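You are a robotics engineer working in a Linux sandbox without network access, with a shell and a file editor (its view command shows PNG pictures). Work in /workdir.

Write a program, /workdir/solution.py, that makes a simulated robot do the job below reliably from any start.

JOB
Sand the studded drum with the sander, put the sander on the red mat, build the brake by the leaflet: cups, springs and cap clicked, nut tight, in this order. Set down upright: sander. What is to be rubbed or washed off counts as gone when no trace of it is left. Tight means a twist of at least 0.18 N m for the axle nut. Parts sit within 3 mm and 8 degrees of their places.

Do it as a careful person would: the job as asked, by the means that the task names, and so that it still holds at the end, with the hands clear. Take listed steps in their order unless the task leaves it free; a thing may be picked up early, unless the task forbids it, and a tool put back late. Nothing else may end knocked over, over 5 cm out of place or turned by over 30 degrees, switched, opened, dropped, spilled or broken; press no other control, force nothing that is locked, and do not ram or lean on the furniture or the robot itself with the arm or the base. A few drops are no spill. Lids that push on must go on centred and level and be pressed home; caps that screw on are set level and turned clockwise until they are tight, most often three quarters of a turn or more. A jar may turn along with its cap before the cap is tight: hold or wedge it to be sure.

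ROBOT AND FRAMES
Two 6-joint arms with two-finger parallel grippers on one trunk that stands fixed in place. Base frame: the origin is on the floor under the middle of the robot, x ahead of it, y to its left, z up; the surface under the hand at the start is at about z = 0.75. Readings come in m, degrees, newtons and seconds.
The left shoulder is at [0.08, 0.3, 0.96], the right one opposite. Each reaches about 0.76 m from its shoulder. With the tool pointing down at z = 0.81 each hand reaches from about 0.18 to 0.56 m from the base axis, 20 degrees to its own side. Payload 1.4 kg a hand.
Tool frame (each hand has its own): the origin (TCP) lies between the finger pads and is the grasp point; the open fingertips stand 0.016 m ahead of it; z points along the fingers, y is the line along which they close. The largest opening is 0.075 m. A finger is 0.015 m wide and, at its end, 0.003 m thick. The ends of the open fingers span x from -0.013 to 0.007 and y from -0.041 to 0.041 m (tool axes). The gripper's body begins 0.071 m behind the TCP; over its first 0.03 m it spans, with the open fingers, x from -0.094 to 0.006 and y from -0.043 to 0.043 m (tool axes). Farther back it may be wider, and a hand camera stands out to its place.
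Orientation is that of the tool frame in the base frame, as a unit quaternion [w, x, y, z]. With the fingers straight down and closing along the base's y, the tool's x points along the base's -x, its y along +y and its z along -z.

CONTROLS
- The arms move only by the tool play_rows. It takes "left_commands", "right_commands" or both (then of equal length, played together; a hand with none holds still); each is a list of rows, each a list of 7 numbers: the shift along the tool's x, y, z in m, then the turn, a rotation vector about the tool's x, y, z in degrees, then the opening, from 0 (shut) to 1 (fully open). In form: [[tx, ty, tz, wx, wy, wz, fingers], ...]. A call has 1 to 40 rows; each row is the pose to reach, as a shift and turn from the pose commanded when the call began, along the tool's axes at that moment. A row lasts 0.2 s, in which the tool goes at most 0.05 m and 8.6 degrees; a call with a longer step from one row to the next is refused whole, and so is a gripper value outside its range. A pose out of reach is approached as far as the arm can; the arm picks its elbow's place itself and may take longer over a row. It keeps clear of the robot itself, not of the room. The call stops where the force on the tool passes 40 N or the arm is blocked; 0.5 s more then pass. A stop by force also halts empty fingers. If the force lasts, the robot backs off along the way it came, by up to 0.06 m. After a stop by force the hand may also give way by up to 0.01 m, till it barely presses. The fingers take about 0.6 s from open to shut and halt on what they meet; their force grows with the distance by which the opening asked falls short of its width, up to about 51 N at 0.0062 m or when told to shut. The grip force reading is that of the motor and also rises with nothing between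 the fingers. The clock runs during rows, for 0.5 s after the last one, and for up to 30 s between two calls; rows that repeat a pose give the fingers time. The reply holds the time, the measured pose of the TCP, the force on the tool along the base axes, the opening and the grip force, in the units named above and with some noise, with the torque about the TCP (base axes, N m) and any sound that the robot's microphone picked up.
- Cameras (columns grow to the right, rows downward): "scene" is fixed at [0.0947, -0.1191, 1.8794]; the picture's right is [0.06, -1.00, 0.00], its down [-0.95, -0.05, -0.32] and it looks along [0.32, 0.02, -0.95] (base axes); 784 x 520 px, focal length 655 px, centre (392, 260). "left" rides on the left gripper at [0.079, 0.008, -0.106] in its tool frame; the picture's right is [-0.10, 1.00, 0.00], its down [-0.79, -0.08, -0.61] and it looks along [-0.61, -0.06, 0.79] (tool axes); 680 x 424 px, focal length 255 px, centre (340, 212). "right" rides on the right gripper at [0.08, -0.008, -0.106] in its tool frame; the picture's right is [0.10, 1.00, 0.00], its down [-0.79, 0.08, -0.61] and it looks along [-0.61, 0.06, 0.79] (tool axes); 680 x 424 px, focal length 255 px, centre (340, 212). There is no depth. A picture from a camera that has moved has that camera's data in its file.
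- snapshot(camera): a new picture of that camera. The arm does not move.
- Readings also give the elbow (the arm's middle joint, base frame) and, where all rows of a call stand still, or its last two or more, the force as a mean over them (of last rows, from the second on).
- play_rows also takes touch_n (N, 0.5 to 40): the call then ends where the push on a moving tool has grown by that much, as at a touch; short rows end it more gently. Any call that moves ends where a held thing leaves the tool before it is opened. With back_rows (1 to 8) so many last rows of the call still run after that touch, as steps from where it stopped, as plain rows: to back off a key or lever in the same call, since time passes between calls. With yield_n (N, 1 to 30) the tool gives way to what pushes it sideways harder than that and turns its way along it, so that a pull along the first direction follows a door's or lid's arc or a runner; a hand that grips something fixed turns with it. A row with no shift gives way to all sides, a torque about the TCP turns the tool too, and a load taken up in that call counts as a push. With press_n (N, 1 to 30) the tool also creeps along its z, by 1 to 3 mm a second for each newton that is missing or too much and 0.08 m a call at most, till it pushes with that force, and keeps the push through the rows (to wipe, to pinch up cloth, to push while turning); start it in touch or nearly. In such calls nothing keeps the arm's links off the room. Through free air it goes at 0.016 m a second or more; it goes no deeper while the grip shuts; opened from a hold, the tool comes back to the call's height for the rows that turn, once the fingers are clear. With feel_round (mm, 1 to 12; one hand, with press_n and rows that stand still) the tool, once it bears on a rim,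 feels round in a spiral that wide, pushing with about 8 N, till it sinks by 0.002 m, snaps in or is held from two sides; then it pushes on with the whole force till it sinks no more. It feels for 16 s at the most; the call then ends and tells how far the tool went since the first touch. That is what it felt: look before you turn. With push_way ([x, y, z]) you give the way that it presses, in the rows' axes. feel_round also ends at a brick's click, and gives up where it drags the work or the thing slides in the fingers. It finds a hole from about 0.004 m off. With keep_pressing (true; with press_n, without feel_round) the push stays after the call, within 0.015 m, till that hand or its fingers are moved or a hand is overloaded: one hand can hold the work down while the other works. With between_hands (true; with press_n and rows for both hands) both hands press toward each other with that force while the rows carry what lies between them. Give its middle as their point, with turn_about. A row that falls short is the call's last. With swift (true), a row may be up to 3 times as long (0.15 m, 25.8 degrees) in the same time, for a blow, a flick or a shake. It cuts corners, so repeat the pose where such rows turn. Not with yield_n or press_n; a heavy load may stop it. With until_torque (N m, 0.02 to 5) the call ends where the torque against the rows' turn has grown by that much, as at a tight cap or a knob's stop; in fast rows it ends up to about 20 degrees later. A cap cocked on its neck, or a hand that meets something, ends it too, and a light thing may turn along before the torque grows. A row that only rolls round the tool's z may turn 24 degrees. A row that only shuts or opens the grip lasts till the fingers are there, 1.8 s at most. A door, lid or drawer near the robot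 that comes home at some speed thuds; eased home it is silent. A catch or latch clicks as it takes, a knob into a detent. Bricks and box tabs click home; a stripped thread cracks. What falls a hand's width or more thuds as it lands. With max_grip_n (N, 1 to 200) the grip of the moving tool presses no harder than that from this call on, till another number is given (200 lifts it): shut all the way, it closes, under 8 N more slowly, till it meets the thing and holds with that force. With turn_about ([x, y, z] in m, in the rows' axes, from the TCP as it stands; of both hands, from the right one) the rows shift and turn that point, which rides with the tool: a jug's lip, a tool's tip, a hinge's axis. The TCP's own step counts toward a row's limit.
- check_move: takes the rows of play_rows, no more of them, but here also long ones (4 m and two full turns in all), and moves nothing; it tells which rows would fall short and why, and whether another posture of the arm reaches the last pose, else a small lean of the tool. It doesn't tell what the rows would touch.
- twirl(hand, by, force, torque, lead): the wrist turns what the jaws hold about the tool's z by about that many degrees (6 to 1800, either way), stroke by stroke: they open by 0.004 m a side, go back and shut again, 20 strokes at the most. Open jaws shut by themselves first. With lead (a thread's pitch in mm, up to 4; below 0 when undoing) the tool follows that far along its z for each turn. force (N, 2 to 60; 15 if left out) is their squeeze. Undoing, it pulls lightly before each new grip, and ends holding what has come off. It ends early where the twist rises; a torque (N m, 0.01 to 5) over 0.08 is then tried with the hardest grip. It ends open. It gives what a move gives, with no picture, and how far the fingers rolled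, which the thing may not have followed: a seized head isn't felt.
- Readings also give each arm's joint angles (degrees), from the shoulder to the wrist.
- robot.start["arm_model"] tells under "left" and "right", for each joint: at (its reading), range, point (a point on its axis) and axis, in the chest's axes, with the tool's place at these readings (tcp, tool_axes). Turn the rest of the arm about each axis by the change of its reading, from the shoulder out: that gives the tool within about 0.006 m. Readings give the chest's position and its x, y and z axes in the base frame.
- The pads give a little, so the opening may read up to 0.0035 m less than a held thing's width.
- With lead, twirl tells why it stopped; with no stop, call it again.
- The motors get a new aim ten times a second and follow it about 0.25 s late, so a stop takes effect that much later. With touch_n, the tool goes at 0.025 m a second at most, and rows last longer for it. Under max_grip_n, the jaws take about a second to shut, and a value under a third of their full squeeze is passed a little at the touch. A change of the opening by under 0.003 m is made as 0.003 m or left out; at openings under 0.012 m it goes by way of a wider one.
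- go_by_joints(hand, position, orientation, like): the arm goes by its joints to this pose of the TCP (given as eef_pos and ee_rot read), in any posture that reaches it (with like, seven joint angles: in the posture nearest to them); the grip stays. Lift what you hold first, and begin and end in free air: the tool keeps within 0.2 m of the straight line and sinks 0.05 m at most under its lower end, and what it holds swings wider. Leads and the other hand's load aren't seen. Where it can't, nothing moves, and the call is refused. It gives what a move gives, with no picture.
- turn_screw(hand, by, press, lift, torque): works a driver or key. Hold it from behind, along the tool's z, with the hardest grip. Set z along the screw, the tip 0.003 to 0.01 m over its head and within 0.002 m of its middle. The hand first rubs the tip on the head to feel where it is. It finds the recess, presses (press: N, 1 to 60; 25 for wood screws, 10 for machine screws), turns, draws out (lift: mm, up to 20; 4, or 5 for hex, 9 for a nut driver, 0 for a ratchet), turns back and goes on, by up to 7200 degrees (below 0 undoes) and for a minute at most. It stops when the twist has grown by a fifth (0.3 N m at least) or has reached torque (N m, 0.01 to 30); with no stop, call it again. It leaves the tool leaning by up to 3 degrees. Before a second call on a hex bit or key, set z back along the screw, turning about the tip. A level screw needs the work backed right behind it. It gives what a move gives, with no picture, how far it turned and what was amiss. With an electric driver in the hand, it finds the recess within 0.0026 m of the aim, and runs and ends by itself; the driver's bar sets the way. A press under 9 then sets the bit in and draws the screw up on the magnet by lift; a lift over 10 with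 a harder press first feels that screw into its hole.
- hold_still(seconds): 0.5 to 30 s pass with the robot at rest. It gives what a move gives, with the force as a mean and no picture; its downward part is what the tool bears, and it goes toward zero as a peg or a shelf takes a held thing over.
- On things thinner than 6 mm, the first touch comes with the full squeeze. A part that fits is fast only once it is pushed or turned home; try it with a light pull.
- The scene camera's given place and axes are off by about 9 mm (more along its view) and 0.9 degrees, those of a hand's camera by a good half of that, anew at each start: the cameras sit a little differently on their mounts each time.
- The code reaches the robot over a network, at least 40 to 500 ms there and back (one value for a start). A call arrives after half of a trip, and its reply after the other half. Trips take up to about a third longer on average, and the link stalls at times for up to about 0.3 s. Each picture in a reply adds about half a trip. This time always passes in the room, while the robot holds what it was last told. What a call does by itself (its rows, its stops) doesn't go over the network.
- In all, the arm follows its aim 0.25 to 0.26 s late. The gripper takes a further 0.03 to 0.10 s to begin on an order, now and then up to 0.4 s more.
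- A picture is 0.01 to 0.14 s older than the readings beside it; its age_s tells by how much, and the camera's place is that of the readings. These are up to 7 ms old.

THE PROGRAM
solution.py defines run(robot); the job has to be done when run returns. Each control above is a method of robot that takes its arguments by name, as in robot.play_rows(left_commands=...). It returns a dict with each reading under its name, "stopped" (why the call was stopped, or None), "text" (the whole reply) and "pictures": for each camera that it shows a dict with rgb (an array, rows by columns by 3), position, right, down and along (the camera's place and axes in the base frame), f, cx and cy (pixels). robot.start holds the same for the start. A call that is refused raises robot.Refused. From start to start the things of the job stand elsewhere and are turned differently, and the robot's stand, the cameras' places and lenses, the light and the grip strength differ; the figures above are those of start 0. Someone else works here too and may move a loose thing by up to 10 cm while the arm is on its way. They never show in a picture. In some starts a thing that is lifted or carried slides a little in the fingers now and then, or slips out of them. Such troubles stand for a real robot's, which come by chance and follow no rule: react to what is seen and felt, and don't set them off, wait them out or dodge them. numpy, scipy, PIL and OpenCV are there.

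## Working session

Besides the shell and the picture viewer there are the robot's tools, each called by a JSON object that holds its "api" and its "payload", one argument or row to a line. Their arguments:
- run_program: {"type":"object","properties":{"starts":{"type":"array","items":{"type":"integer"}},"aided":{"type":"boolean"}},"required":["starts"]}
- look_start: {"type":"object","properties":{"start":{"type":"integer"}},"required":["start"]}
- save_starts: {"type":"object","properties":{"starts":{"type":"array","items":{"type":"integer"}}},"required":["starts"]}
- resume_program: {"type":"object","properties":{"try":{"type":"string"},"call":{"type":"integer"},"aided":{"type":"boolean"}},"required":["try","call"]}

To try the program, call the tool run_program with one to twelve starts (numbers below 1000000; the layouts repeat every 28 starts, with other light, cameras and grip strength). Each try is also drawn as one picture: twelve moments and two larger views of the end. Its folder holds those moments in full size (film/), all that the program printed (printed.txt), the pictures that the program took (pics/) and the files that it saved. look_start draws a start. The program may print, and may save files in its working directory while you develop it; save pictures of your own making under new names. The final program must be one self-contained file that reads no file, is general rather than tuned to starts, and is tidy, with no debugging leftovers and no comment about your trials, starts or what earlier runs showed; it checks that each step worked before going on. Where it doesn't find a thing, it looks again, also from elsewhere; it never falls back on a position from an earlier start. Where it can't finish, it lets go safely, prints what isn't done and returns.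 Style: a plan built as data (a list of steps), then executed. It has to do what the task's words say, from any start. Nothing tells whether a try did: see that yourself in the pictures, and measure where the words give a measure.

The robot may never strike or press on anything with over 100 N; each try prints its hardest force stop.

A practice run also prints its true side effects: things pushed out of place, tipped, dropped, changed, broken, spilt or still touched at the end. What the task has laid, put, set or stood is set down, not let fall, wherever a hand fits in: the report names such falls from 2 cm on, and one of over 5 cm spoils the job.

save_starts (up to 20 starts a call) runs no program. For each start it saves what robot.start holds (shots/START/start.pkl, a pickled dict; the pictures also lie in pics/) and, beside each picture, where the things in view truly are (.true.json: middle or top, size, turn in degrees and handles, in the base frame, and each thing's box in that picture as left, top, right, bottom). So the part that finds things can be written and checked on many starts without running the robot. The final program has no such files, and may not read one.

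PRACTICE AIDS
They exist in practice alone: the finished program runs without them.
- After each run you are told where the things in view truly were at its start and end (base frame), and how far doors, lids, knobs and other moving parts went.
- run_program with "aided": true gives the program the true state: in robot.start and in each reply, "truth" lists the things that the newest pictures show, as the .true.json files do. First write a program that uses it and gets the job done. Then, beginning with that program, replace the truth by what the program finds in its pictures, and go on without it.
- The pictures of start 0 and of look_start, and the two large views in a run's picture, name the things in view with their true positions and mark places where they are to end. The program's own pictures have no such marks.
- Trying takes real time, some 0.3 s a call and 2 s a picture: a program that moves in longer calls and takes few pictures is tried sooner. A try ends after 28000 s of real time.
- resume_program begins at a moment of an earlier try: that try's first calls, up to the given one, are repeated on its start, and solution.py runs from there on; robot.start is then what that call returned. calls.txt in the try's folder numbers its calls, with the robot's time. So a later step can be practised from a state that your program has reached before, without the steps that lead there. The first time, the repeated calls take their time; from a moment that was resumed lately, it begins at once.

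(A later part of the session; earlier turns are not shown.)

```bash
cd /workdir; cat src/g_hand.py src/h_room.py
```

```text
# ---------------------------------------------------------------------------------------------
# A hand: where it truly is, and how its soft, sticky joints are brought to a pose.
# ---------------------------------------------------------------------------------------------

FULL_OPENING = 75.0
JOINT_RANGE = np.array([[-140, -80, 24, -84, 8, -114], [80, 112, 170, 84, 172, 114]])
USUAL_TORQUES = np.array([0, 9, 5, 0.7, 0, 0])
PLAY = 0.18
ERROR_SIGMA = np.array([[1.0, 0.8, 0.8, 2.2, 1.8, 2.2],       # of the joints' zeros
                        [0.0, 0.03, 0.04, 0.15, 0.15, 0.2],   # of their bend under 1 N m
                        [0.04, 0.03, 0.02, 0.02, 0.04, 0.04]])  # of their backlash
ERROR_MEAN = np.array([[0.0] * 6, [0.0, 0.045, 0.03, 0.6, 0.7, 0.3], [0.16, 0.04, 0.0, 0.0, 0.07, 0.06]])
WOBBLE = np.array([0.05, 0.04, 0.05, 0.12, 0.12, 0.12])

# z; x of the edge on the camera's side and of the far edge; y of the inner and the outer face
FINGER_SECTIONS = [(-49, 6.3, -67.1, 3.1, 23.4), (-39, 6.3, -56.2, 2.6, 19.3), (-27, 6.3, -44.4, 2.0, 14.3),
                   (-15, 6.3, -33.5, 1.5, 9.0), (-3, 6.2, -23.1, 0.95, 6.0), (7, 6.2, -14.6, 0.5, 4.5),
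                   (14, 6.2, -8.6, 0.2, 3.2), (16, 5.5, -6.2, 0.3, 2.9), (17, 4.2, -4.1, 0.6, 2.3)]
FINGERS = {s: loft([[(x, s * y, z) for x, y in [(far, inner), (near, inner), (near, outer), (far, outer)][::s]]
                    for z, near, far, inner, outer in FINGER_SECTIONS], BLACK, ends=(0, 1)) for s in (1, -1)}
PALM = (prism(box(-95, 8, -66, 66), -84, -49, BLACK) + prism(box(-85, -10, -34, 34), -250, -84, BLACK)).faces
STALK = (prism(box(0, 70, -10, 10), -126, -102, BLACK) + prism(box(62, 104, -32, 32), -134, -92, BLACK)).faces
BEAM = prism(ring(48, 6), -0.15, 1.15, BLACK).faces


def read_pose(reply, side):
    pose = shift(*np.array(reply[f"{side}_eef_pos"]) * 1000 - BENCH)
    pose[:3, :3] = Rotation.from_quat(np.roll(reply[f"{side}_ee_rot"], -1)).as_matrix()
    return pose


class Gripper:
    """Where a hand, its fingers and its camera truly are, given the readings."""

    def __init__(self, belief, side, start):
        self.belief, self.side = belief, side
        self.mount = inv(read_pose(start, side)) @ Picture(start["pictures"][side]).told
        self.joints = np.delete(start[f"{side}_joint angles"], 2)
        self.slack = np.zeros(6)
        belief.reset((side, "errors"), ERROR_SIGMA.ravel(), ERROR_MEAN.ravel())
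        belief.reset((side, "wobble"), WOBBLE)
        belief.reset((side, "foot"), [4.0, 3.0, 2.0, 0.3, 0.5, 0.0])
        belief.reset((side, "mount"), [4.5, 3.5, 4.5, 0.3, 0.3, 0.3])
        belief.reset((side, "jaws"), [0.2])
        self.opening = FULL_OPENING
        self.weight, self.bears = 0.0, np.zeros(3)   # of the load, and where on the tool it hangs
        self.push = np.zeros(3)                      # the force that the tool is to put on what it touches
        self.read(start)

    def read(self, reply, way=()):
        """Takes in a reply; way: joint angles that the arm has passed since the last one."""
        joints = inverse(self.side, read_pose(reply, self.side))
        told = np.delete(reply[f"{self.side}_joint angles"], 2)
        if not np.abs(joints - told).max() < 0.5:
            joints = told
        steps = np.diff([self.joints, *way, joints], axis=0)
        for step in steps:
            self.slack = np.clip(self.slack + step / PLAY, -1, 1)
        kept = np.exp(-np.abs(steps).sum(0) / 12)
        self.belief.fade((self.side, "wobble"), kept, WOBBLE * np.sqrt(1 - kept ** 2))
        opening = reply[f"{self.side}_opening"] * 1000
        if opening != self.opening:
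            self.belief.reset((self.side, "jaws"), [0.1 if opening > FULL_OPENING - 0.5 else 0.4 if opening else 3.0])
        self.joints, self.opening = joints, opening
        self.force = np.array(reply[f"{self.side}_ft_force"])
        self.torque = np.array(reply[f"{self.side}_wrist_torque"])
        self.terms = self.error_terms(joints, self.slack)

    def burden(self, joints):
        """The torques on the joints from the load and from the push."""
        point = apply(forward(self.side, joints), self.bears)
        return joint_torques(self.side, joints, -self.weight * UP - self.push, point)

    def error_terms(self, joints, slack):
        torques = weight_torques(self.side, joints) + self.burden(joints) - USUAL_TORQUES
        return np.hstack([np.eye(6), np.diag(torques), -np.diag(slack)])

    def error(self, x):
        blocks = self.belief.blocks
        return self.terms @ x[blocks[self.side, "errors"]] + x[blocks[self.side, "wobble"]]

    def frame(self, x):
        links = link_poses(self.side, self.joints + self.error(x))
        motion, turns = np.zeros((6, len(x))), screws(self.side, links)
        motion[:, self.belief.blocks[self.side, "errors"]] = turns @ self.terms
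        motion[:, self.belief.blocks[self.side, "wobble"]] = turns
        motion[:, self.belief.blocks[self.side, "foot"]] = adjoint(shift(*shoulder(self.side)))
        return self.foot(x) @ links[-1], motion

    def foot(self, x):
        place = shift(*shoulder(self.side))
        return place @ step_pose(x[self.belief.blocks[self.side, "foot"]]) @ inv(place)

    def camera(self, x):
        return self.belief.stepped(x, (self.side, "mount"), self.mount, shift(*self.mount[:3, 3]), self.frame)

    def finger(self, sign, x):
        (pose, motion), block = self.frame(x), self.belief.blocks[self.side, "jaws"]
        motion[:3, block] = sign * pose[:3, 1:2] / 2
        return pose @ shift(y=sign * (self.opening + x[block][0]) / 2), motion

    @property
    def pose(self):
        return self.frame(self.belief.mean)[0]

    @property
    def eye(self):
        return self.camera(self.belief.mean)[0]

    @property
    def body(self):
        return apply(self.pose, PALM)

    @property
    def fingers(self):
        return np.concatenate([apply(sight.frame(self.belief.mean)[0], sight.shape.faces) for sight in self.sights])

    @property
    def solid(self):
        """All of the hand and the arm that may hide things from another camera."""
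        joints = [link[:3, 3] for link in link_poses(self.side, self.joints)[1:5]]
        arm = [apply(along(*pair), BEAM * [1, 1, np.linalg.norm(pair[1] - pair[0])]) for pair in itertools.pairwise(joints)]
        return np.concatenate([self.body, apply(self.pose, STALK), self.fingers, *arm])

    @property
    def sights(self):
        return [Sight(shape, functools.partial(self.finger, sign)) for sign, shape in FINGERS.items()]


ROWS_PER_CALL, ROW_SHIFT, ROW_TURN = 40, 42.0, 7.5
FRICTION = np.array([0.3, 0.9, 0.6, 0.55, 0.5, 0.45])           # how far each joint trails its aim
STIFFNESS = np.array([1.4, 1.4, 1.4, 0.175, 0.175, 0.175])       # N m for each degree that it trails


class Failed(Exception):
    """A step did not work."""


class Lost(Failed):
    """A thing is not where it was thought to be."""

    def __init__(self, thing, words="is not where it should be"):
        super().__init__(f"the {thing.kind.name} {words}")
        self.thing = thing


class Hopeless(Failed):
    """It is of no use to try the step again."""


class NoWay(Failed):
    """A hand has not moved, as there is no free way."""


def between(first, second, share):
    """The pose that is a share of the way from one pose to another."""
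    return first @ step_pose(share * pose_step(inv(first) @ second))


def row_count(first, second, pace):
    step = pose_step(inv(first) @ second)
    return max(np.linalg.norm(step[:3]) / min(pace, ROW_SHIFT), np.linalg.norm(step[3:]) / ROW_TURN)


class Hand(Gripper):
    stays = False   # where it is, while the other one moves

    def __init__(self, robot, belief, side):
        super().__init__(belief, side, robot.start)
        self.robot, self.aim, self.jaws, self.synced = robot, self.joints.copy(), FULL_OPENING, False
        self.ahead, self.bias = np.zeros(6), np.zeros(6)
        self.held, self.grasp, self.parked, self.clicks = None, None, False, 0

    def joints_for(self, pose):
        """The readings at which the tool is truly at a pose."""
        joints = inverse(self.side, inv(self.foot(self.belief.mean)) @ pose)
        if np.isnan(joints).any():
            raise Failed(f"the {self.side} arm is too short")
        errors = self.belief.mean[self.belief.blocks[self.side, "errors"]]
        return joints - self.error(self.belief.mean) - (self.error_terms(joints, self.slack) - self.terms) @ errors

    def play(self, aims, jaws=None, **options):
        """Sends joint aims as rows, and tells why the robot stopped, if it did."""
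        self.jaws = self.jaws if jaws is None else float(np.clip(jaws, 0, FULL_OPENING))
        rows, stride = [], 3.0 if options.get("swift") else 1.05
        for last, aim in zip([self.aim, *aims], aims):
            count = int(row_count(forward(self.side, last), forward(self.side, aim), ROW_SHIFT) / stride) + 1
            rows += list(np.linspace(last, aim, count + 1)[1:])
        for first in range(0, len(rows), ROWS_PER_CALL):
            batch = np.clip(rows[first:first + ROWS_PER_CALL], JOINT_RANGE[0] - 4, JOINT_RANGE[1] + 3)
            origin = inv(forward(self.side, self.aim))
            commands = [[*pose_step(origin @ forward(self.side, aim)) / [1e3, 1e3, 1e3, 1, 1, 1], self.jaws / FULL_OPENING]
                        for aim in batch]
            reply = self.call(self.robot.play_rows, **{f"{self.side}_commands": np.array(commands).tolist()}, **options)
            way = list(itertools.accumulate(batch, lambda q, aim: np.clip(q, aim - FRICTION, aim + FRICTION),
                                            initial=self.joints))
            self.read(reply, way if not reply["stopped"] and np.abs(batch - self.aim).max() > 4 else ())
            self.aim = batch[-1]
            trouble = reply["stopped"] or next((reply[key] for key in reply if "out of reach" in key), None)
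            if trouble:
                self.aim, self.synced = self.joints.copy(), False
            self.check_hold()
            if trouble:
                return trouble
        return None

    def call(self, control, **arguments):
        try:
            self.reply = control(**arguments)
        except self.robot.Refused as refusal:
            raise Failed(f"the {self.side} arm refused a move: {refusal}") from None
        self.clicks += "snap" in str(self.reply.get("heard"))
        return self.reply

    def check_hold(self):
        if self.held and (self.opening < max(self.grasp.width - 7, self.grasp.width / 3) or "left the tool" in str(self.reply["stopped"])):
            thing, self.held = self.held, None
            raise Lost(thing)

    def jump(self, aim):
        """Gives the robot a joint aim outright, and tells why it stopped, if it did."""
        pose = forward(self.side, aim)
        quaternion = np.roll(Rotation.from_matrix(pose[:3, :3]).as_quat(), 1)
        try:
            self.read(self.call(self.robot.go_by_joints, hand=self.side, position=((pose[:3, 3] + BENCH) / 1000).tolist(),
                                orientation=quaternion.tolist(), like=np.insert(aim, 2, 0).tolist()))
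        except Failed:
            return self.play([aim])
        self.synced = not self.reply["stopped"]
        self.aim = aim if self.synced else self.joints.copy()
        self.check_hold()
        return self.reply["stopped"]

    def relax(self):
        """Stops pushing, and stays where it is."""
        self.push = np.zeros(3)
        self.follow([self.joints])

    def sync(self):
        """In free air: the robot's own aim is unknown after a stop."""
        if not self.synced:
            self.jump(self.aim)

    @property
    def friction(self):
        """The shoulder sticks the more, the more it bears."""
        return FRICTION + 0.06 * (weight_torques(self.side, self.joints)[1] - 8.5) * np.eye(6)[1]

    def lead(self, way):
        """Aims that draw the joints along a way: each runs ahead by its friction and by its burden."""
        aims, friction = [], self.friction
        for last, joints in zip([self.joints, *way], way):
            self.ahead = np.clip(self.ahead + 6 * (joints - last), -friction, friction)
            aims.append(joints + self.ahead + self.bias - self.burden(joints) / STIFFNESS)
        return aims

    def follow(self, way, jaws=None, **options):
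        return self.play(self.lead(way), jaws, **options)

    def line(self, goal, pace=ROW_SHIFT, start=None):
        """The joint readings along a straight line to a pose."""
        start = self.pose if start is None else start
        count = max(1, int(np.ceil(row_count(start, goal, pace))))
        return [self.joints_for(between(start, goal, k / count)) for k in range(1, count + 1)]

    def go(self, goal, pace=ROW_SHIFT, jaws=None, **options):
        return self.follow(self.line(goal, pace), jaws, **options)

    def settle(self, goal, point=(0, 0, 0), tolerance=(1.0, 1.0), tries=6):
        """Brings a point of the tool to where a pose has it, within tolerances sideways and in height."""
        for attempt in range(tries + 1):
            miss = apply(goal, point) - apply(self.pose, point)
            off = np.hypot(*miss[:2]) / tolerance[0], abs(miss[2]) / tolerance[1]
            if max(off) < 1 or attempt == tries:
                return max(off)
            self.play([self.nudge(self.joints_for(goal))])

    def nudge(self, target):
        """The aim that works the joints, which have stuck short of a target, on towards it."""
        error, friction = target - self.joints, self.friction
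        self.ahead = np.clip(np.where(error * self.ahead < 0, 0.4 * self.ahead, self.ahead) + 3 * error, -friction, friction)
        self.bias += np.where(np.abs(self.ahead) == friction, 0.3 * error.clip(-1, 1), 0)
        return target + self.ahead + self.bias - self.burden(target) / STIFFNESS

    @property
    def points(self):
        """Points all over the hand and the forearm."""
        elbow, wrist, swing = (link[:3, 3] for link in link_poses(self.side, self.joints)[2:5])
        centres = np.r_[apply(self.pose, HAND_BALLS[:, :3]), np.linspace(elbow, wrist, 8), [swing]]
        radii = np.r_[HAND_BALLS[:, 3], [ARM_RADIUS] * 9]
        skin = centres[:, None] + radii[:, None, None] * ALL_ROUND
        return np.r_[skin.reshape(-1, 3), apply(self.pose, finger_points(self.opening))]

    def snapshot(self):
        return Picture(self.robot.snapshot(camera=self.side)["pictures"][self.side])


def tool_pose(position, yaw, pitch, roll=0.0):
    """The fingers point down, then are raised by pitch towards the heading yaw."""
    return shift(*position) @ rz(yaw) @ ry(180 - pitch) @ rz(roll)


# ---------------------------------------------------------------------------------------------
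# Room: what stands in the arms' way, and ways round it.
# ---------------------------------------------------------------------------------------------


def cloud(faces, spacing=3.0):
    """Points all over some triangles."""
    counts = np.ceil(np.linalg.norm(faces - np.roll(faces, 1, 1), axis=2).max(1) / spacing + 1e-6).astype(int)
    points = []
    for n in np.unique(counts):
        shares = np.array([(i, j, n - i - j) for i in range(n + 1) for j in range(n + 1 - i)]) / n
        points.append((shares @ faces[counts == n]).reshape(-1, 3))
    points = np.concatenate(points)
    return points[np.unique(np.round(points / spacing * 1.2).astype(int), axis=0, return_index=True)[1]]


FINGER_CLOUDS = {s: np.r_[cloud(shape.faces[shape.faces[..., 2].min(1) > -4], 2.2), cloud(shape.faces, 7)]
                 for s, shape in FINGERS.items()}
FINGER_CORNERS = np.unique(FINGERS[1].faces.reshape(-1, 3), axis=0)
HAND_BALLS = np.array([(x, y, -86, 15) for x in np.linspace(-81, -7, 6) for y in np.linspace(-30, 30, 5)]
                      + [(x, y, -62, 9) for x in np.linspace(-72, -3, 6) for y in (-25, 25)]
                      + [(-44, y, z, 38) for y, z in ((-12, -115), (12, -115), (0, -140), (0, -166))]
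                      + [(x, 0, -114, 14) for x in (10, 30, 50)] + [(84, y, -112, 24) for y in (-8, 8)], float)
ALL_ROUND = unit(cloud(prism(box(-1, 1, -1, 1), -1, 1, GREY).faces, 0.6))
ARM_RADIUS, WAY_MARGIN = 42.0, 18.0
PLATFORM = np.array([168.0, 132.0])   # x of the front edge and z of the top of the robot's own stand


def finger_points(opening):
    return np.concatenate([points + [0, s * opening / 2, 0] for s, points in FINGER_CLOUDS.items()])


def finger_height(poses, opening):
    """How high the fingers' lowest point is over the bench."""
    up = poses[..., 2, :3].copy()
    up[..., 1] = -np.abs(up[..., 1])
    return (up @ FINGER_CORNERS.T).min(-1) + up[..., 1] * opening / 2 + poses[..., 2, 3]


def way_back(pose):
    """The way back from a pose of the tool: as upright as the jaws allow."""
    closing = pose[..., :3, 1]
    return unit(UP - closing * closing[..., 2:])


def backed(pose, distance):
    moved = pose.copy()
    moved[..., :3, 3] += way_back(pose) * distance
    return moved


def strain(joints):
    """The cost of a posture: near the arm's full stretch, near a joint's end, or far twisted."""
    room = np.minimum(joints - JOINT_RANGE[0], JOINT_RANGE[1] - joints)
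    ends = (np.clip(1 - room / [20, 20, 35, 20, 20, 15], 0, 1) ** 2).sum(-1) * 3
    return np.nan_to_num(ends + np.abs(joints[..., 4] - 90) / 90 + np.abs(joints[..., 5]) / 150, nan=np.inf, posinf=np.inf)


class Room:
    """The obstacles for one hand, as points; load: points of what it holds, in the tool's frame."""

    def __init__(self, hand, points, load=np.zeros((0, 3))):
        self.side, self.load = hand.side, load
        self.unfoot, self.error = inv(hand.foot(hand.belief.mean)), hand.error(hand.belief.mean)
        self.tree = cKDTree(points, balanced_tree=False, compact_nodes=True)

    def gap(self, points, radii=0.0, far=20.0):
        bound = far + np.max(radii)
        distances = self.tree.query(points, eps=0.05, distance_upper_bound=bound)[0]
        return (distances.clip(0, bound) - radii).min(-1, initial=far)

    def joints(self, poses):
        """The joint angles for poses; NaN where the arm cannot take them or the hand meets the robot or the bench."""
        joints = inverse(self.side, self.unfoot @ poses)
        both = np.stack([joints, joints - self.error])
        fits = np.asarray(((both > JOINT_RANGE[0] + 2) & (both < JOINT_RANGE[1] - 2)).all((0, -1)))
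        centres, radii = apply(poses[fits], HAND_BALLS[:, :3]), HAND_BALLS[:, 3]
        stand = np.linalg.norm(np.maximum(centres[..., ::2] - PLATFORM, 0), axis=-1)
        foot = np.linalg.norm(np.maximum(centres - shoulder(self.side), [-np.inf, -np.inf, 0]), axis=-1) - 108
        fits[fits] = (np.minimum.reduce([stand, foot, centres[..., 2] + 8]) - radii).min(-1) > 3
        return np.where(fits[..., None], joints, np.nan)

    def arm_gap(self, poses, joints):
        elbow, wrist, swing = (link[..., :3, 3] for link in link_poses(self.side, joints)[2:5])
        centres = np.concatenate([np.linspace(elbow, wrist, 8), np.linspace(wrist, swing, 3)[1:]])
        return np.minimum(self.gap(np.moveaxis(centres, 0, -2), ARM_RADIUS),
                          self.gap(apply(poses, HAND_BALLS[:, :3]), HAND_BALLS[:, 3]))

    def free(self, poses, opening):
        """The least free space round the arm, the fingers and the load, for each of some poses."""
        joints = self.joints(poses)
        points = apply(poses, np.r_[finger_points(opening)[::3], self.load])
        gaps = np.minimum.reduce([self.arm_gap(poses, np.nan_to_num(joints)), self.gap(points), points[..., 2].min(-1)])
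        return np.where(np.isnan(joints).any(-1), -100.0, gaps)

    def bounds(self, poses, opening, rise=0.0):
        """What speaks against the tool's being at poses, and some way above them, as far as the arm and the bench go."""
        height = finger_height(poses, opening)
        costs, open_ones = np.full(height.shape, np.inf), (height > -0.6) & (poses[..., 2, 2] < -0.1)
        costs[open_ones] = strain(self.joints(poses[open_ones])) + np.clip(1 - height[open_ones] / 1.5, 0, None) / 2
        open_ones = costs < np.inf
        costs[open_ones] += np.where(np.isnan(self.joints(backed(poses[open_ones], 25))).any(-1), np.inf, 0)
        if rise:
            costs[open_ones] = np.maximum(costs[open_ones], strain(self.joints(shift(z=rise) @ poses[open_ones])))
        return costs

    def crowding(self, pose, opening):
        """What speaks against a pose, and the way to it, for the things around."""
        arm = self.arm_gap(pose, self.joints(pose))
        if arm < 3:
            return np.inf
        fingers = self.gap(apply(np.stack([pose, backed(pose, 10)]), finger_points(opening)), far=6).min()
        return np.inf if fingers < 1.4 else 2 * max(1 - arm / 15, 0) + 2 * max(1 - fingers / 5, 0)

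    def raised(self, pose, height, opening=None):
        """The pose at no less than a height, moved aside as far as the arm and, given an opening, the room need."""
        asides = np.r_[[[0, 0]], *(ring(radius, 8) for radius in (15, 35, 60, 100, 140))]
        outward = rz(heading(pose[:3, 3] - shoulder(self.side)))
        poses = np.repeat(pose[None], len(asides), 0)
        poses[:, :3, 3] += apply(outward, np.c_[asides, np.full(len(asides), max(height - pose[2, 3], 0))])
        costs = np.linalg.norm(asides, axis=1) + np.where(np.isnan(self.joints(poses)).any(1), np.inf, 0)
        near = np.argsort(costs, kind="stable")[:17]
        if opening is not None and costs[near[0]] < np.inf:
            costs[near] -= 4 * self.free(poses[near], opening)
        return poses[near[costs[near].argmin()]] if costs[near[0]] < np.inf else pose

    def clear_of(self, pose, distance):
        """The pose drawn back from a grasp by a distance, or by as much of it as the arm can."""
        poses = np.array([backed(pose, share * distance) for share in (1, 0.85, 0.7, 0.5, 0.3, 0)])
        return poses[np.isnan(self.joints(poses)).any(1).argmin()]

    def stretch(self, first, second):
        """Poses between two, evenly spread in the joints."""
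        ends = inverse(self.side, self.unfoot @ np.stack([first, second]))
        if np.isnan(ends).any():
            return second[None]
        count = int(max(row_count(first, second, 20), np.abs(ends[1] - ends[0]).max() / 5)) + 1
        return inv(self.unfoot) @ forward(self.side, np.linspace(*ends, count + 1)[1:])

    def way(self, start, goal, opening):
        """Poses that lead to a goal, as low as the room allows; None if there is no way."""
        ends = np.stack([start, goal])
        spaces = self.free(ends, opening)
        if spaces[1] < -5:
            return None
        best, least = None, -15.0
        for height in [None, *np.arange(ends[:, 2, 3].min() + 25, 380, 25)]:
            stops = [start, goal] if height is None else [start, *(self.raised(end, height, opening) for end in ends), goal]
            poses = np.concatenate([self.stretch(*pair) for pair in itertools.pairwise(stops)])
            distances = np.linalg.norm(poses[:, None, :3, 3] - ends[:, :3, 3], axis=2)
            needed = np.where(spaces > -100, spaces - 3 + 0.25 * distances, np.where(distances < 30, -100, WAY_MARGIN))
            gaps = self.free(poses, opening)
            spare = (gaps - needed.min(1).clip(None, WAY_MARGIN)).min()
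            if spare >= 0:
                return poses
            if spare > least + 1 and gaps.min() > min(spaces.min() - 2, 3):
                best, least = poses, spare
        LOG("NARROW", least, spaces)
        return best
```

```bash
cd /workdir; cat src/r_job.py
```

```text
# ---------------------------------------------------------------------------------------------
# The steps of the job. Each can be begun again after a mishap, and checks its own result.
# ---------------------------------------------------------------------------------------------

JUST_SEATED = np.array([1.0, 1.0, 1.5, 1.5, 1.5, 1.5])


def sand_drum(cell):
    drum, rusty, tried = cell.the(DRUM), EIGHTHS, {angle: [] for angle in EIGHTHS}
    outward = heading(drum.pose[:3, 3] - shoulder(nearer_hand(cell, drum).side))
    hand = fetch(cell, cell.the(SANDER), shift(*drum.pose[:2, 3], 100) @ rz(outward) @ spins(4), 10).hand
    for _ in range(6):
        rusty = rusty_ones(cell, hand, drum, rusty)
        if not len(rusty):
            return
        for angle in rusty:
            with contextlib.suppress(NoWay):
                rub(cell, hand, drum, angle, tried[angle])
    raise Failed("some rust is left on the drum")


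def put_sander_on_mat(cell):
    sander, mat = cell.the(SANDER), cell.the(MAT)
    leg = fetch(cell, sander, mat.pose @ shift(z=5) @ spins(24))
    set_down(cell, leg.hand, leg.target)
    if np.linalg.norm((sander.pose - mat.pose)[:2, 3]) > 15:
        raise Failed("the sander is not on the mat")


def seated_pose(cell, seat):
    """Of a seat's poses, the one nearest to its thing."""
    return min(seat.poses, key=functools.partial(twist, inv(cell.plate.pose) @ cell.fitted[seat].pose))


def off_seat(cell, seat, pressed):
    """How far a fitted thing is from its seat, as a share of what is allowed; before it is pressed it may sit higher."""
    thing, pose = cell.fitted[seat], cell.plate.pose @ seated_pose(cell, seat)
    off = apply(thing.pose, thing.kind.middle) - apply(pose, thing.kind.middle)
    tilt = lean(inv(pose) @ thing.pose) / (30 if thing.kind is SPRING else 8 if pressed else 15)
    LOG("sits", off, lean(inv(pose) @ thing.pose), TT(thing))
    return max(tilt, np.linalg.norm(off) / 2.9 if pressed else max(np.hypot(*off[:2]) / 3.5, abs(off[2]) / (seat.entry + 1)))


def check_seat(cell, hand, seat, pressed=True):
    """Makes sure that a thing is in its seat; where one picture leaves doubt, others are taken from other sides."""
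    thing = cell.fitted[seat]
    things = list(dict.fromkeys([*cell.marks, thing]))
    if cell.look(hand, things) and off_seat(cell, seat, pressed) < (0.7 if pressed else 1):
        return
    thing.loosen(ASTRAY)
    sightings = 0
    for _, pose in itertools.islice(outlooks(cell, hand, apply(thing.pose, thing.kind.middle)), 3):
        cell.travel(hand, pose)
        sightings += cell.look(hand, things)
    if sightings < 2 or off_seat(cell, seat, pressed) >= 1:
        del cell.fitted[seat]
        if sightings < 2:
            raise Lost(thing, "is not in its seat")
        if thing.kind is CYLINDER:
            put_aside(cell, thing)
        raise Failed(f"the {thing.kind.name} sat askew")


def insert(cell, seat):
    """Brings a loose part to its seat and lets it go there; gives the hand that did it."""
    loose = [thing for thing in cell.things if thing.kind is seat.kind and thing not in cell.fitted.values()]
    thing = min(loose, key=lambda thing: (not thing.holder, np.linalg.norm((thing.pose - cell.the(DRUM).pose)[:2, 3])))
    leg = fetch(cell, thing, cell.plate.pose @ seat.poses, seat.entry + seat.clear)
    hand, goal, clicks = leg.hand, inv(cell.plate.pose) @ leg.target, leg.hand.clicks
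    Insertion(cell, thing, seat, goal, leg.grasp.above).run()
    centred = np.hypot(*apply(leg.grasp.pose, GRIP_POINT)[:2]) < 9
    if seat.forces and centred and hand.clicks == clicks and not (seat.clicks and leg.grasp.above):
        bear_down(hand, seat.forces[:3])
    if hand.clicks > clicks:
        cell.clicked.add(thing)
    height = (inv(cell.plate.pose @ goal) @ thing.pose)[2, 3]
    let_go(hand, seat.spare)
    cell.fitted[seat] = thing
    thing.put(goal, JUST_SEATED + [0, 0, max(height, 0), 5 * (seat.kind is SPRING), 0, 0], cell.plate)
    cell.back_off(hand, 40)
    return hand


def press_home(cell, hand, seat):
    """Presses a thing till it clicks or, if it is not made to click, till it is seen to be home."""
    thing = cell.fitted[seat]
    for count, allowed in enumerate((0, 0.55, 0.55, 0.7, 0.9)):
        if thing in cell.clicked:
            cell.look(hand, [*cell.marks, thing])
            return
        check_seat(cell, hand, seat, False)
        if not seat.clicks and off_seat(cell, seat, True) < allowed:
            return
        if count < 4:
            clicks = sum(each.clicks for each in cell.hands)
            hand = press(cell, thing, seat.forces)
            play = [0, 0, 0, 5 * (seat.kind is SPRING), 0, 0] if seat.clicks else [0, 0, 1.5, 2, 2, 0]
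            thing.put(seated_pose(cell, seat), JUST_SEATED + play, cell.plate)
            if sum(each.clicks for each in cell.hands) > clicks:
                cell.clicked.add(thing)
    raise Failed(f"the {thing.kind.name} does not go home")


def fit(cell, seat):
    hand = insert(cell, seat) if seat not in cell.fitted else nearer_hand(cell, cell.plate)
    (press_home if seat.forces else check_seat)(cell, hand, seat)


def bring_drum_near(cell, drum):
    goal = lifting_place(cell, drum)
    for thing, gap in in_the_way(cell, drum, goal[None, :2, 3]).items():
        if gap[0] < 10 and thing.kind in MOVABLE:
            put_aside(cell, thing, lambda spot: path_gaps(drum, goal[None, :2, 3], spot[None])[0] > 55)
    slide_drum(cell, drum, goal)


def fit_drum(cell, seat):
    drum = cell.the(DRUM)
    for _ in range(4):
        plan = carry_plan(cell, drum, drum.pose @ DRUM.turns, np.zeros(4))
        if plan:
            break
        bring_drum_near(cell, drum)
    else:
        raise Failed("the drum cannot be brought within reach of both hands")
    place, grasps, goal = plan
    goal = inv(cell.plate.pose) @ goal
    try:
        yoke = take_drum(cell, drum, place, grasps)
        yoke.bear((5, 9, 11))
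        yoke.settle(shift(z=25) @ yoke.place, (8, 6, 2), 10)
        Lowering(cell, drum, seat, goal).run()
        yoke.bear((7, 3, 0))
    except Failed:
        leave_drum(cell, drum, shift(*drum.pose[:2, 3]) @ rz(heading(drum.pose[:3, 0])), None, JUST_FOUND)
        raise
    turned = rz(heading((inv(cell.plate.pose @ goal) @ drum.pose)[:3, 0]))
    leave_drum(cell, drum, goal @ turned, cell.plate, [0.5, 0.5, 1.5, 0.3, 0.3, 3])
    cell.fitted[seat] = drum
    cell.look(cell.hands[0], [drum])
    check_seat(cell, cell.hands[1], seat)


def tighten_nut(cell):
    tighten(cell, cell.the(NUT))


# ---------------------------------------------------------------------------------------------
# The plan, and its execution.
# ---------------------------------------------------------------------------------------------

ANY_WAY, ACROSS = spins(24), rz([90, -90])
CLICK = {"forces": (14, 20, 25, 30), "clicks": True}


@dataclass
class Step:
    words: str
    action: object
    seat: Seat = None

    def do(self, cell):
        self.action(cell, *[self.seat] if self.seat else [])


PLAN = [
    Step("find the things", survey),
    Step("sand the drum", sand_drum),
    Step("put the sander on the red mat", put_sander_on_mat),
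    Step("set the wheel cylinder in its pocket", fit, Seat(CYLINDER, shift(POCKET, 0, DECK) @ ACROSS, 4.2)),
    *(Step(f"lay the {kind.name} on its pins", fit, Seat(kind, shift(z=SHOE_WEB)[None], 11, point=(0, side * HOLD_DOWN[1], 0)))
      for kind, side in ((RIGHT_SHOE, -1), (LEFT_SHOE, 1))),
    *(Step(f"click the {name} cup on", fit, Seat(CUP, shift(0, side * HOLD_DOWN[1], SHOE_WEB + 2.1) @ ANY_WAY, 7.8, slack=4, **CLICK))
      for name, side in (("right", -1), ("left", 1))),
    *(Step(f"click the {name} spring in", fit,
           Seat(SPRING, shift(side * SPRING_HOLE[0], 0, SHOE_WEB + 7.3) @ ACROSS, 7.5, point=(0, 0, -13), slack=4, **CLICK))
      for name, side in (("far", 1), ("near", -1))),
    Step("slide the inner bearing down the spindle", fit, Seat(BEARING, shift(z=COLLAR_TOP) @ ANY_WAY, SHOULDER_TOP - COLLAR_TOP, 32)),
    Step("slide the spacer down the spindle", fit, Seat(SPACER, shift(z=COLLAR_TOP + 12) @ ANY_WAY, SHOULDER_TOP - COLLAR_TOP - 12, 32)),
    Step("lower the drum over the shoes", fit_drum, Seat(DRUM, shift(z=DRUM_FOOT) @ ANY_WAY, 44, 85, (0, 0, 40))),
    Step("press the outer bearing into the hub", fit,
         Seat(BEARING, shift(z=127) @ ANY_WAY, 11.5, 32, bite=1.7, forces=(10, 18, 25, 29, 29), spare=8)),
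    Step("lay the washer on", fit, Seat(WASHER, shift(z=139) @ ANY_WAY, 17.4, 15, spare=8)),
    Step("set the nut on the spindle", fit, Seat(NUT, shift(z=NUT_START) @ ANY_WAY, 5.4, spare=8)),
    Step("tighten the nut", tighten_nut),
    Step("click the cap on", fit, Seat(CAP, shift(z=133) @ ANY_WAY, 6, 35, spare=8, **CLICK)),
]
ATTEMPTS = 14


def free_hands(cell):
    for hand in cell.hands:
        if not hand.parked:
            hand.weight *= bool(hand.held)
            hand.relax()
            if not hand.held and hand.jaws == 0:
                hand.play([hand.aim], hand.opening + 10)
            cell.back_off(hand, 40)


def empty_hands(cell):
    for hand in cell.hands:
        if hand.held:
            put_aside(cell, hand.held)


def recover(cell, failure):
    """Frees the hands, finds what was lost, sets down what is held and sets up what has tipped over."""
    free_hands(cell)
    for thing in list(cell.lost):
        find_again(cell, thing)
        cell.lost.remove(thing)
    if not isinstance(failure, Lost):
        empty_hands(cell)
    for thing in cell.things:
        if thing.kind in TIPPED:
            empty_hands(cell)
            stand_up(cell, thing)


def carry_out(cell, step):
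    """Does a step, beginning it again after a mishap; raises Failed if it cannot be done."""
    failure = None
    for _ in range(ATTEMPTS):
        try:
            if failure:
                recover(cell, failure)
            return step.do(cell)
        except Failed as error:
            failure = error
            print(f"{step.words}: {failure}")
            LOG("FAILED", step.words, failure, WHERE())
            if isinstance(failure, Hopeless):
                break
            if isinstance(failure, Lost):
                cell.lost.add(failure.thing)
    raise failure


def run(robot):
    cell = Cell(robot)
    for number, step in enumerate(PLAN):
        try:
            carry_out(cell, step)
        except Failed:
            with contextlib.suppress(Failed):
                free_hands(cell)
                empty_hands(cell)
            print("Not done:", "; ".join(step.words for step in PLAN[number:]))
            break
    else:
        print("The job is done.")
    with contextlib.suppress(Failed):
        cell.park_all()
```

```bash
cd /workdir; cat src/l_moves.py
```

```text
# ---------------------------------------------------------------------------------------------
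# Taking, setting down, fitting and pressing.
# ---------------------------------------------------------------------------------------------

GRIP_POINT = np.array([0.0, 0.0, 11.0])
RESTING = np.array([2.0, 2.0, 0.3, 0.1, 0.1, 3.0])
SPRING_REACH = 612.0   # farther from the shoulder, the arm is too unsteady to lift a spring


def distance_from(hand, thing):
    return np.hypot(*(thing.pose[:3, 3] - shoulder(hand.side))[:2])


def close_on(cell, thing, hand, grasp, source):
    """Brings the jaws round a thing, which counts as lying at a pose, and shuts them; gives how far off they are."""
    thing.base = thing.base @ inv(thing.pose) @ source
    jaws = min(grasp.width + thing.kind.spare, FULL_OPENING)

    def at(back):
        return backed(thing.pose @ grasp.pose, back)

    def look(reach):
        if not cell.look(hand, [thing], reach):
            raise Lost(thing)
        if thing.kind is SPRING and twist(thing.pose, source) > 22:
            raise Failed("the spring has rolled over")

    cell.travel(hand, cell.room(hand).clear_of(at(0), 50), min(jaws + 20, FULL_OPENING))
    look(24)
    hand.go(at(24), 12, jaws)
    look(8)
    hand.settle(at(22), GRIP_POINT, (2.0, 4), 3)
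    hand.go(at(0), 6)
    hand.settle(at(0), GRIP_POINT, (1.8, 1.2))
    if finger_height(at(0), jaws) < (3.2 if thing.kind is SPRING else 2):
        hand.bears, hand.push = GRIP_POINT, -3 * UP
        hand.follow([hand.joints_for(shift(z=-2) @ at(0))] * 2)
    hand.play([hand.aim], 0)
    hand.push = np.zeros(3)
    LOG("took", thing.kind.name, hand.side, "off", pose_step(inv(hand.pose) @ at(0)), "opening", hand.opening, hand.force)
    return pose_step(inv(hand.pose) @ at(0))


def grip(cell, thing, leg):
    hand, grasp = leg.hand, leg.grasp
    off = close_on(cell, thing, hand, grasp, leg.source)
    if not -5 < hand.opening - grasp.width < 3:
        hand.play([hand.aim], grasp.width + thing.kind.spare)
        raise Lost(thing)
    hand.held, hand.grasp = thing, grasp
    pivot = shift(*GRIP_POINT) @ ry(angle_of(*(way_back(hand.pose) @ hand.pose[:3, :3])[[2, 0]]))
    thing.put(step_pose(off * [1, 0, 1, 0, 1, 0]) @ inv(grasp.pose), [1.5, 0.6, 1.5, 3.0, 3.0, 1.5], hand, pivot)


def tug(cell, thing):
    """Pinches what the fingertips can reach of a far thing, and draws it nearer along the bench."""
    hand, grasp, source = best_hold(cell, thing, thing.kind.tugs, thing.kind.spare)
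    close_on(cell, thing, hand, grasp, source)
    room, points = cell.room(hand, [thing]), np.r_[apply(thing.pose, thing.kind.points[::10]), apply(hand.pose, finger_points(30))]
    inward = heading(shoulder(hand.side) - thing.pose[:3, 3])
    ways = [(rz(inward + aside) @ shift(length))[:3, 3] for aside in (0, -20, 20, -40, 40) for length in (55, 40, 25)]
    way = max(ways, key=lambda way: 5 * room.gap(points + np.linspace(way / 3, way, 4)[:, None], far=12).min()
              + (way @ rz(inward)[:3, 0]) - 100 * np.isnan(room.joints(shift(*way) @ hand.pose)).any())
    LOG("tug", way)
    hand.go(shift(*way) @ hand.pose, 6)
    let_go(hand, thing.kind.spare + 10)
    thing.put(shift(*way) @ thing.pose, RESTING)
    raise Lost(thing, "was out of reach and has been drawn nearer")


def take(cell, thing, leg):
    hand = leg.hand
    grip(cell, thing, leg)
    hand.weight, hand.bears = thing.kind.weight, apply(thing.base, thing.kind.middle)
    hand.go(cell.room(hand).raised(hand.pose, hand.pose[2, 3] + 35), 12)
    cell.look(hand, [thing])


def let_go(hand, spare):
    hand.weight, hand.held = 0.0, None
    hand.relax()
    hand.play([hand.aim], hand.opening + spare)


def tool_for(hand, pose):
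    """The pose of the tool at which what it holds is at a pose."""
    return pose @ inv(hand.held.pose) @ hand.pose


def set_down(cell, hand, pose):
    thing = hand.held
    for floor in (other for other in cell.things if other.kind in (MAT, BEARING) and not other.holder):
        if np.linalg.norm((floor.pose - pose)[:2, 3]) < 15:
            place = inv(floor.pose) @ pose
            cell.travel(hand, cell.room(hand).raised(tool_for(hand, shift(z=25) @ pose), tool_for(hand, shift(z=55) @ pose)[2, 3]))
            if not cell.look(hand, [floor], 24):
                raise Lost(floor)
            pose = shift(*(floor.pose @ place - pose)[:2, 3]) @ pose
    cell.travel(hand, tool_for(hand, shift(z=25) @ pose))
    cell.look(hand, [thing])
    hand.go(tool_for(hand, shift(z=5) @ pose), 8)
    hand.settle(tool_for(hand, shift(z=4) @ pose), GRIP_POINT, (2, 2), 3)
    hand.push = -1.5 * UP
    hand.go(tool_for(hand, shift(z=-1) @ pose), 3)
    miss = (thing.pose - pose)[:3, 3]
    LOG("down", miss, hand.force)
    let_go(hand, thing.kind.spare)
    thing.put(shift(*miss[:2]) @ pose, RESTING + (thing.kind is SPRING) * np.array([0, 0, 0.5, 3, 3, 0]))
    cell.back_off(hand, 35)
    if not cell.look(hand, [thing], 16):
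        raise Lost(thing)


def fetch(cell, thing, goals, rise=0.0):
    """Takes a thing so that it can be brought to one of some poses; gives that last leg."""
    if thing.kind is SPRING and not thing.holder and min(distance_from(hand, thing) for hand in cell.hands) > SPRING_REACH:
        tug(cell, thing)
    for count in range(10):
        leg = route(cell, thing, goals, rise, max(4.5 - 0.7 * count, 0.5))
        if not leg and thing.holder in cell.hands:
            break
        elif not leg:
            tug(cell, thing)
        elif leg.hand.held is not thing:
            take(cell, thing, leg)
        elif leg.final:
            return leg
        else:
            set_down(cell, leg.hand, leg.target)
    raise Failed(f"no good hold on the {thing.kind.name}")


def put_aside(cell, thing, allowed=lambda spot: True):
    """Sets a thing down on an open part of the bench."""
    spots = [spot for spot, _ in bench_spots(cell, thing, allowed)]
    if not spots:
        raise Failed(f"there is no room for the {thing.kind.name}")
    leg = fetch(cell, thing, (np.array(spots)[:, None] @ thing.kind.turns[::len(thing.kind.turns) // 12 + 1]).reshape(-1, 4, 4))
    set_down(cell, leg.hand, leg.target)


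def stand_up(cell, thing):
    """Turns a thing that has tipped over most of the way back, and lets it settle on the bench."""
    leaning = shift(z=-apply(rx(-70), thing.kind.points)[:, 2].min()) @ rx(-70)
    spots = np.array([spot for spot, _ in bench_spots(cell, thing)]).reshape(-1, 4, 4)
    leg = fetch(cell, thing, spots @ leaning)
    set_down(cell, leg.hand, leg.target)
    raise Lost(thing, "had tipped over and has been set up again")


@dataclass(eq=False)
class Seat:
    """Where a part belongs, in the plate's frame."""
    kind: Kind
    poses: np.ndarray
    entry: float          # how far above that it meets its mate
    clear: float = 20.0   # from how much higher it has to come straight down
    point: tuple = (0, 0, 0)   # the point of it that is steered
    bite: float = 3.8     # how far past its mate's edge it is surely in
    slack: float = 2.3    # how far above it may stop
    forces: tuple = ()    # with which it is pressed home
    clicks: bool = False
    spare: float = 5.0    # how far the jaws open to let it go


class Insertion:
    """Lowers a held thing to a depth above a pose on the plate."""

    taps, capture = 24, 1.1   # the most taps, and from how far off one of them goes in

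    def __init__(self, cell, thing, seat, goal, depth=0.0):
        self.cell, self.thing, self.hand, self.seat, self.goal, self.depth = cell, thing, thing.holder, seat, goal, depth
        self.point, self.shallow = apply(goal, seat.point), seat.entry < depth + 6
        self.probe, self.misses = apply(thing.base, seat.point), []

    def at(self, height, aside=(0, 0), tilt=(0, 0)):
        moved = shift(*self.point + [*aside, height]) @ turn([*tilt, 0]) @ shift(*-self.point)
        return tool_for(self.hand, self.cell.plate.pose @ moved @ self.goal)

    @property
    def off(self):
        return apply(inv(self.cell.plate.pose) @ self.thing.pose, self.seat.point) - self.point

    @property
    def down(self):
        return self.off[2] < self.depth + self.seat.slack

    @property
    def well_in(self):
        return self.off[2] < self.seat.entry - self.seat.bite

    def look(self):
        before = self.thing.pose
        self.cell.look(self.hand, [*self.cell.marks, self.thing])
        if twist(before, self.thing.pose) > 25:
            raise Failed(f"the {self.thing.kind.name} has turned in the hand")

    def hover(self, height, aside, tolerance, tries):
        point = apply(inv(self.hand.pose) @ self.thing.pose, self.seat.point)
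        self.hand.settle(self.at(height, aside), point, tolerance, tries)

    def sink(self, aside, force=3.0, step=8.0):
        """Goes down by a short stretch; a hard push is let up again at once. Tells how far it got."""
        hand, before, aims = self.hand, self.off[2], []
        hand.bears = apply(inv(hand.pose) @ self.thing.pose, self.thing.kind.middle)
        strengths = (force, force, force, 3, 3) if force > 3 else (3,) * 4 if hand.push.any() else (0, 0, 1.5, 3, 3)
        for share, strength in zip((0.4, 0.75, 1, 1, 1), strengths):
            hand.push = -strength * UP
            aims += hand.lead([hand.joints_for(self.at(max(before - share * step, self.depth - 2 - 2 * bool(self.depth)), aside))])
        trouble = hand.play(aims, swift=force > 3)
        LOG("sink", np.array(aside), force, self.off, pose_step(inv(self.cell.plate.pose) @ self.thing.pose @ inv(self.goal))[3:], hand.force, TT(self.thing), (trouble or "")[:40])
        return before - self.off[2]

    def approach(self):
        """Comes over the entry; gives the doubt that is left about its place, which is widest along the line of sight."""
        height = self.seat.entry + self.seat.clear
        self.cell.travel(self.hand, self.at(height))
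        self.look()
        self.hand.go(self.at(height - 4), 8)
        self.hover(height - 8, (0, 0), (2, 4), 3)
        sight = unit((inv(self.cell.plate.pose) @ self.hand.eye)[:2, 3] - self.point[:2])
        return np.array([sight / 2.0, [sight[1] / 1.1, -sight[0] / 1.1]])

    def rise(self, height, aside):
        self.hand.push = np.zeros(3)
        self.hand.go(self.at(height, aside), 8)

    def tap(self, aside, look):
        """Comes down till something stops it, or it is well in."""
        entry = self.seat.entry
        self.rise(entry + 5, aside)
        if look:
            self.look()
        self.hover(entry + 3.5, aside, (0.8, 2.5), 4)
        while self.sink(aside) > 2 and self.off[2] > max(entry - 4, self.depth + 2):
            pass

    def enter(self):
        """Taps about the entry, at the likeliest places first, till the thing goes in."""
        asides = np.mgrid[-6:6.1:0.5, -6:6.1:0.5].reshape(2, -1).T
        chances = np.exp(-0.5 * np.square(asides @ self.approach().T).sum(1))
        if self.depth and self.shallow:
            self.tap(-4 * unit(self.point[:2] + [0.1, 0]), True)
            self.went_in()
        for attempt in range(self.taps):
            aim = asides[chances.argmax()]
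            self.tap(aim, attempt % 4 == 0)
            if np.linalg.norm(self.off[:2] - aim) > 12:
                break
            if self.went_in():
                return
            for place, sureness in ((self.off[:2], 0.7), (aim, 0.25)):
                chances *= 1 - sureness * np.exp(-np.square((asides - place) / self.capture).sum(1))
        raise Failed(f"the {self.thing.kind.name} does not go in")

    def went_in(self):
        """Where the way in is short, the camera's depth is too rough: a tap is compared with those that have missed."""
        if self.well_in or not self.shallow:
            return self.well_in
        level = apply(forward(self.hand.side, self.hand.joints), self.probe)[2]
        LOG("level", level, np.array(self.misses))
        if self.misses and level < np.median(self.misses) - 1.4 and self.down and self.off[2] < self.seat.entry:
            return True
        if self.off[2] < self.seat.entry + 2.5:
            self.misses.append(level)
        return False

    def slide(self):
        """Follows the mate down, pushing as hard as the fit asks."""
        force, moved_at = 3.0, 3.0
        while force < 36:
            gain = self.sink(self.off[:2] * 0.6, force, 12.0)
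            if gain > 1.5:
                moved_at = force
            if gain < 5:
                if self.off[2] < self.depth + 7 and gain <= 1.5 and force > moved_at:
                    self.look()
                    if self.down:
                        return
                force += 3
        raise Failed(f"the {self.thing.kind.name} is stuck")

    def run(self):
        try:
            self.enter()
            if not self.down and not self.shallow:
                self.slide()
        except (Lost, NoWay):
            raise
        except Failed:
            self.withdraw()
            raise

    def withdraw(self):
        self.hand.relax()
        self.hand.go(self.cell.room(self.hand).raised(self.hand.pose, self.hand.pose[2, 3] + self.seat.entry + 20 - self.off[2]), 8)


def stiff_way(side, joints, point, most=10.0):
    """The way to push down on a point: leaning towards the line from the wrist, which would give way otherwise."""
    line = point - link_poses(side, joints)[3][:3, 3]
    slant = np.radians(min(angle_of(-line[2], np.hypot(*line[:2])), most))
    return unit(line * [1, 1, 0]) * np.sin(slant) - UP * np.cos(slant)


def bear_down(hand, forces):
    """Pushes down and lets up again, ever harder, till something clicks."""
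    start, clicks = hand.pose, hand.clicks
    way = stiff_way(hand.side, hand.joints, apply(forward(hand.side, hand.joints), hand.bears))
    for force in forces:
        sunk = min(apply(hand.pose, hand.bears)[2] - apply(start, hand.bears)[2], 0)
        joints, aims = hand.joints_for(shift(z=sunk) @ start), []
        for strength in (6, 6, force, force, force, force, 3):
            hand.push = strength * way
            aims += hand.lead([joints])
        trouble = hand.play(aims, swift=True)
        LOG("bear", force, (trouble or "")[:60], hand.force, apply(hand.pose, hand.bears) - apply(start, hand.bears))
        if hand.clicks > clicks or trouble:
            break
    hand.relax()


def press(cell, thing, forces):
    """Presses a thing home with the fingertips of a hand, and gives that hand."""
    hand, touch, source = best_hold(cell, thing, thing.kind.touches, 0)
    turned, clicks = inv(thing.pose) @ source, hand.clicks

    def at(height):
        """A round thing that sits cocked is pressed on its high side."""
        place, lever = thing.pose @ turned, thing.kind.points[:, 0].max() / 3 * (len(thing.kind.turns) > 6)
        return shift(z=height) @ place @ shift(lever * np.clip(12 * place[2, 0], -1, 1)) @ touch.pose

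    cell.travel(hand, at(20), touch.width)
    cell.look(hand, [*cell.marks, thing])
    hand.go(at(5), 8)
    cell.look(hand, [*cell.marks, thing])
    hand.settle(at(4), TIP_EDGE, (0.9, 2))
    hand.bears, hand.push = TIP_EDGE, -2.5 * UP
    hand.follow([hand.joints_for(at(height)) for height in (2, 0, -1, -1)])
    LOG("on", apply(inv(thing.pose) @ hand.pose, TIP_EDGE))
    if hand.clicks == clicks:
        bear_down(hand, forces)
    cell.back_off(hand, 35)
    return hand
```

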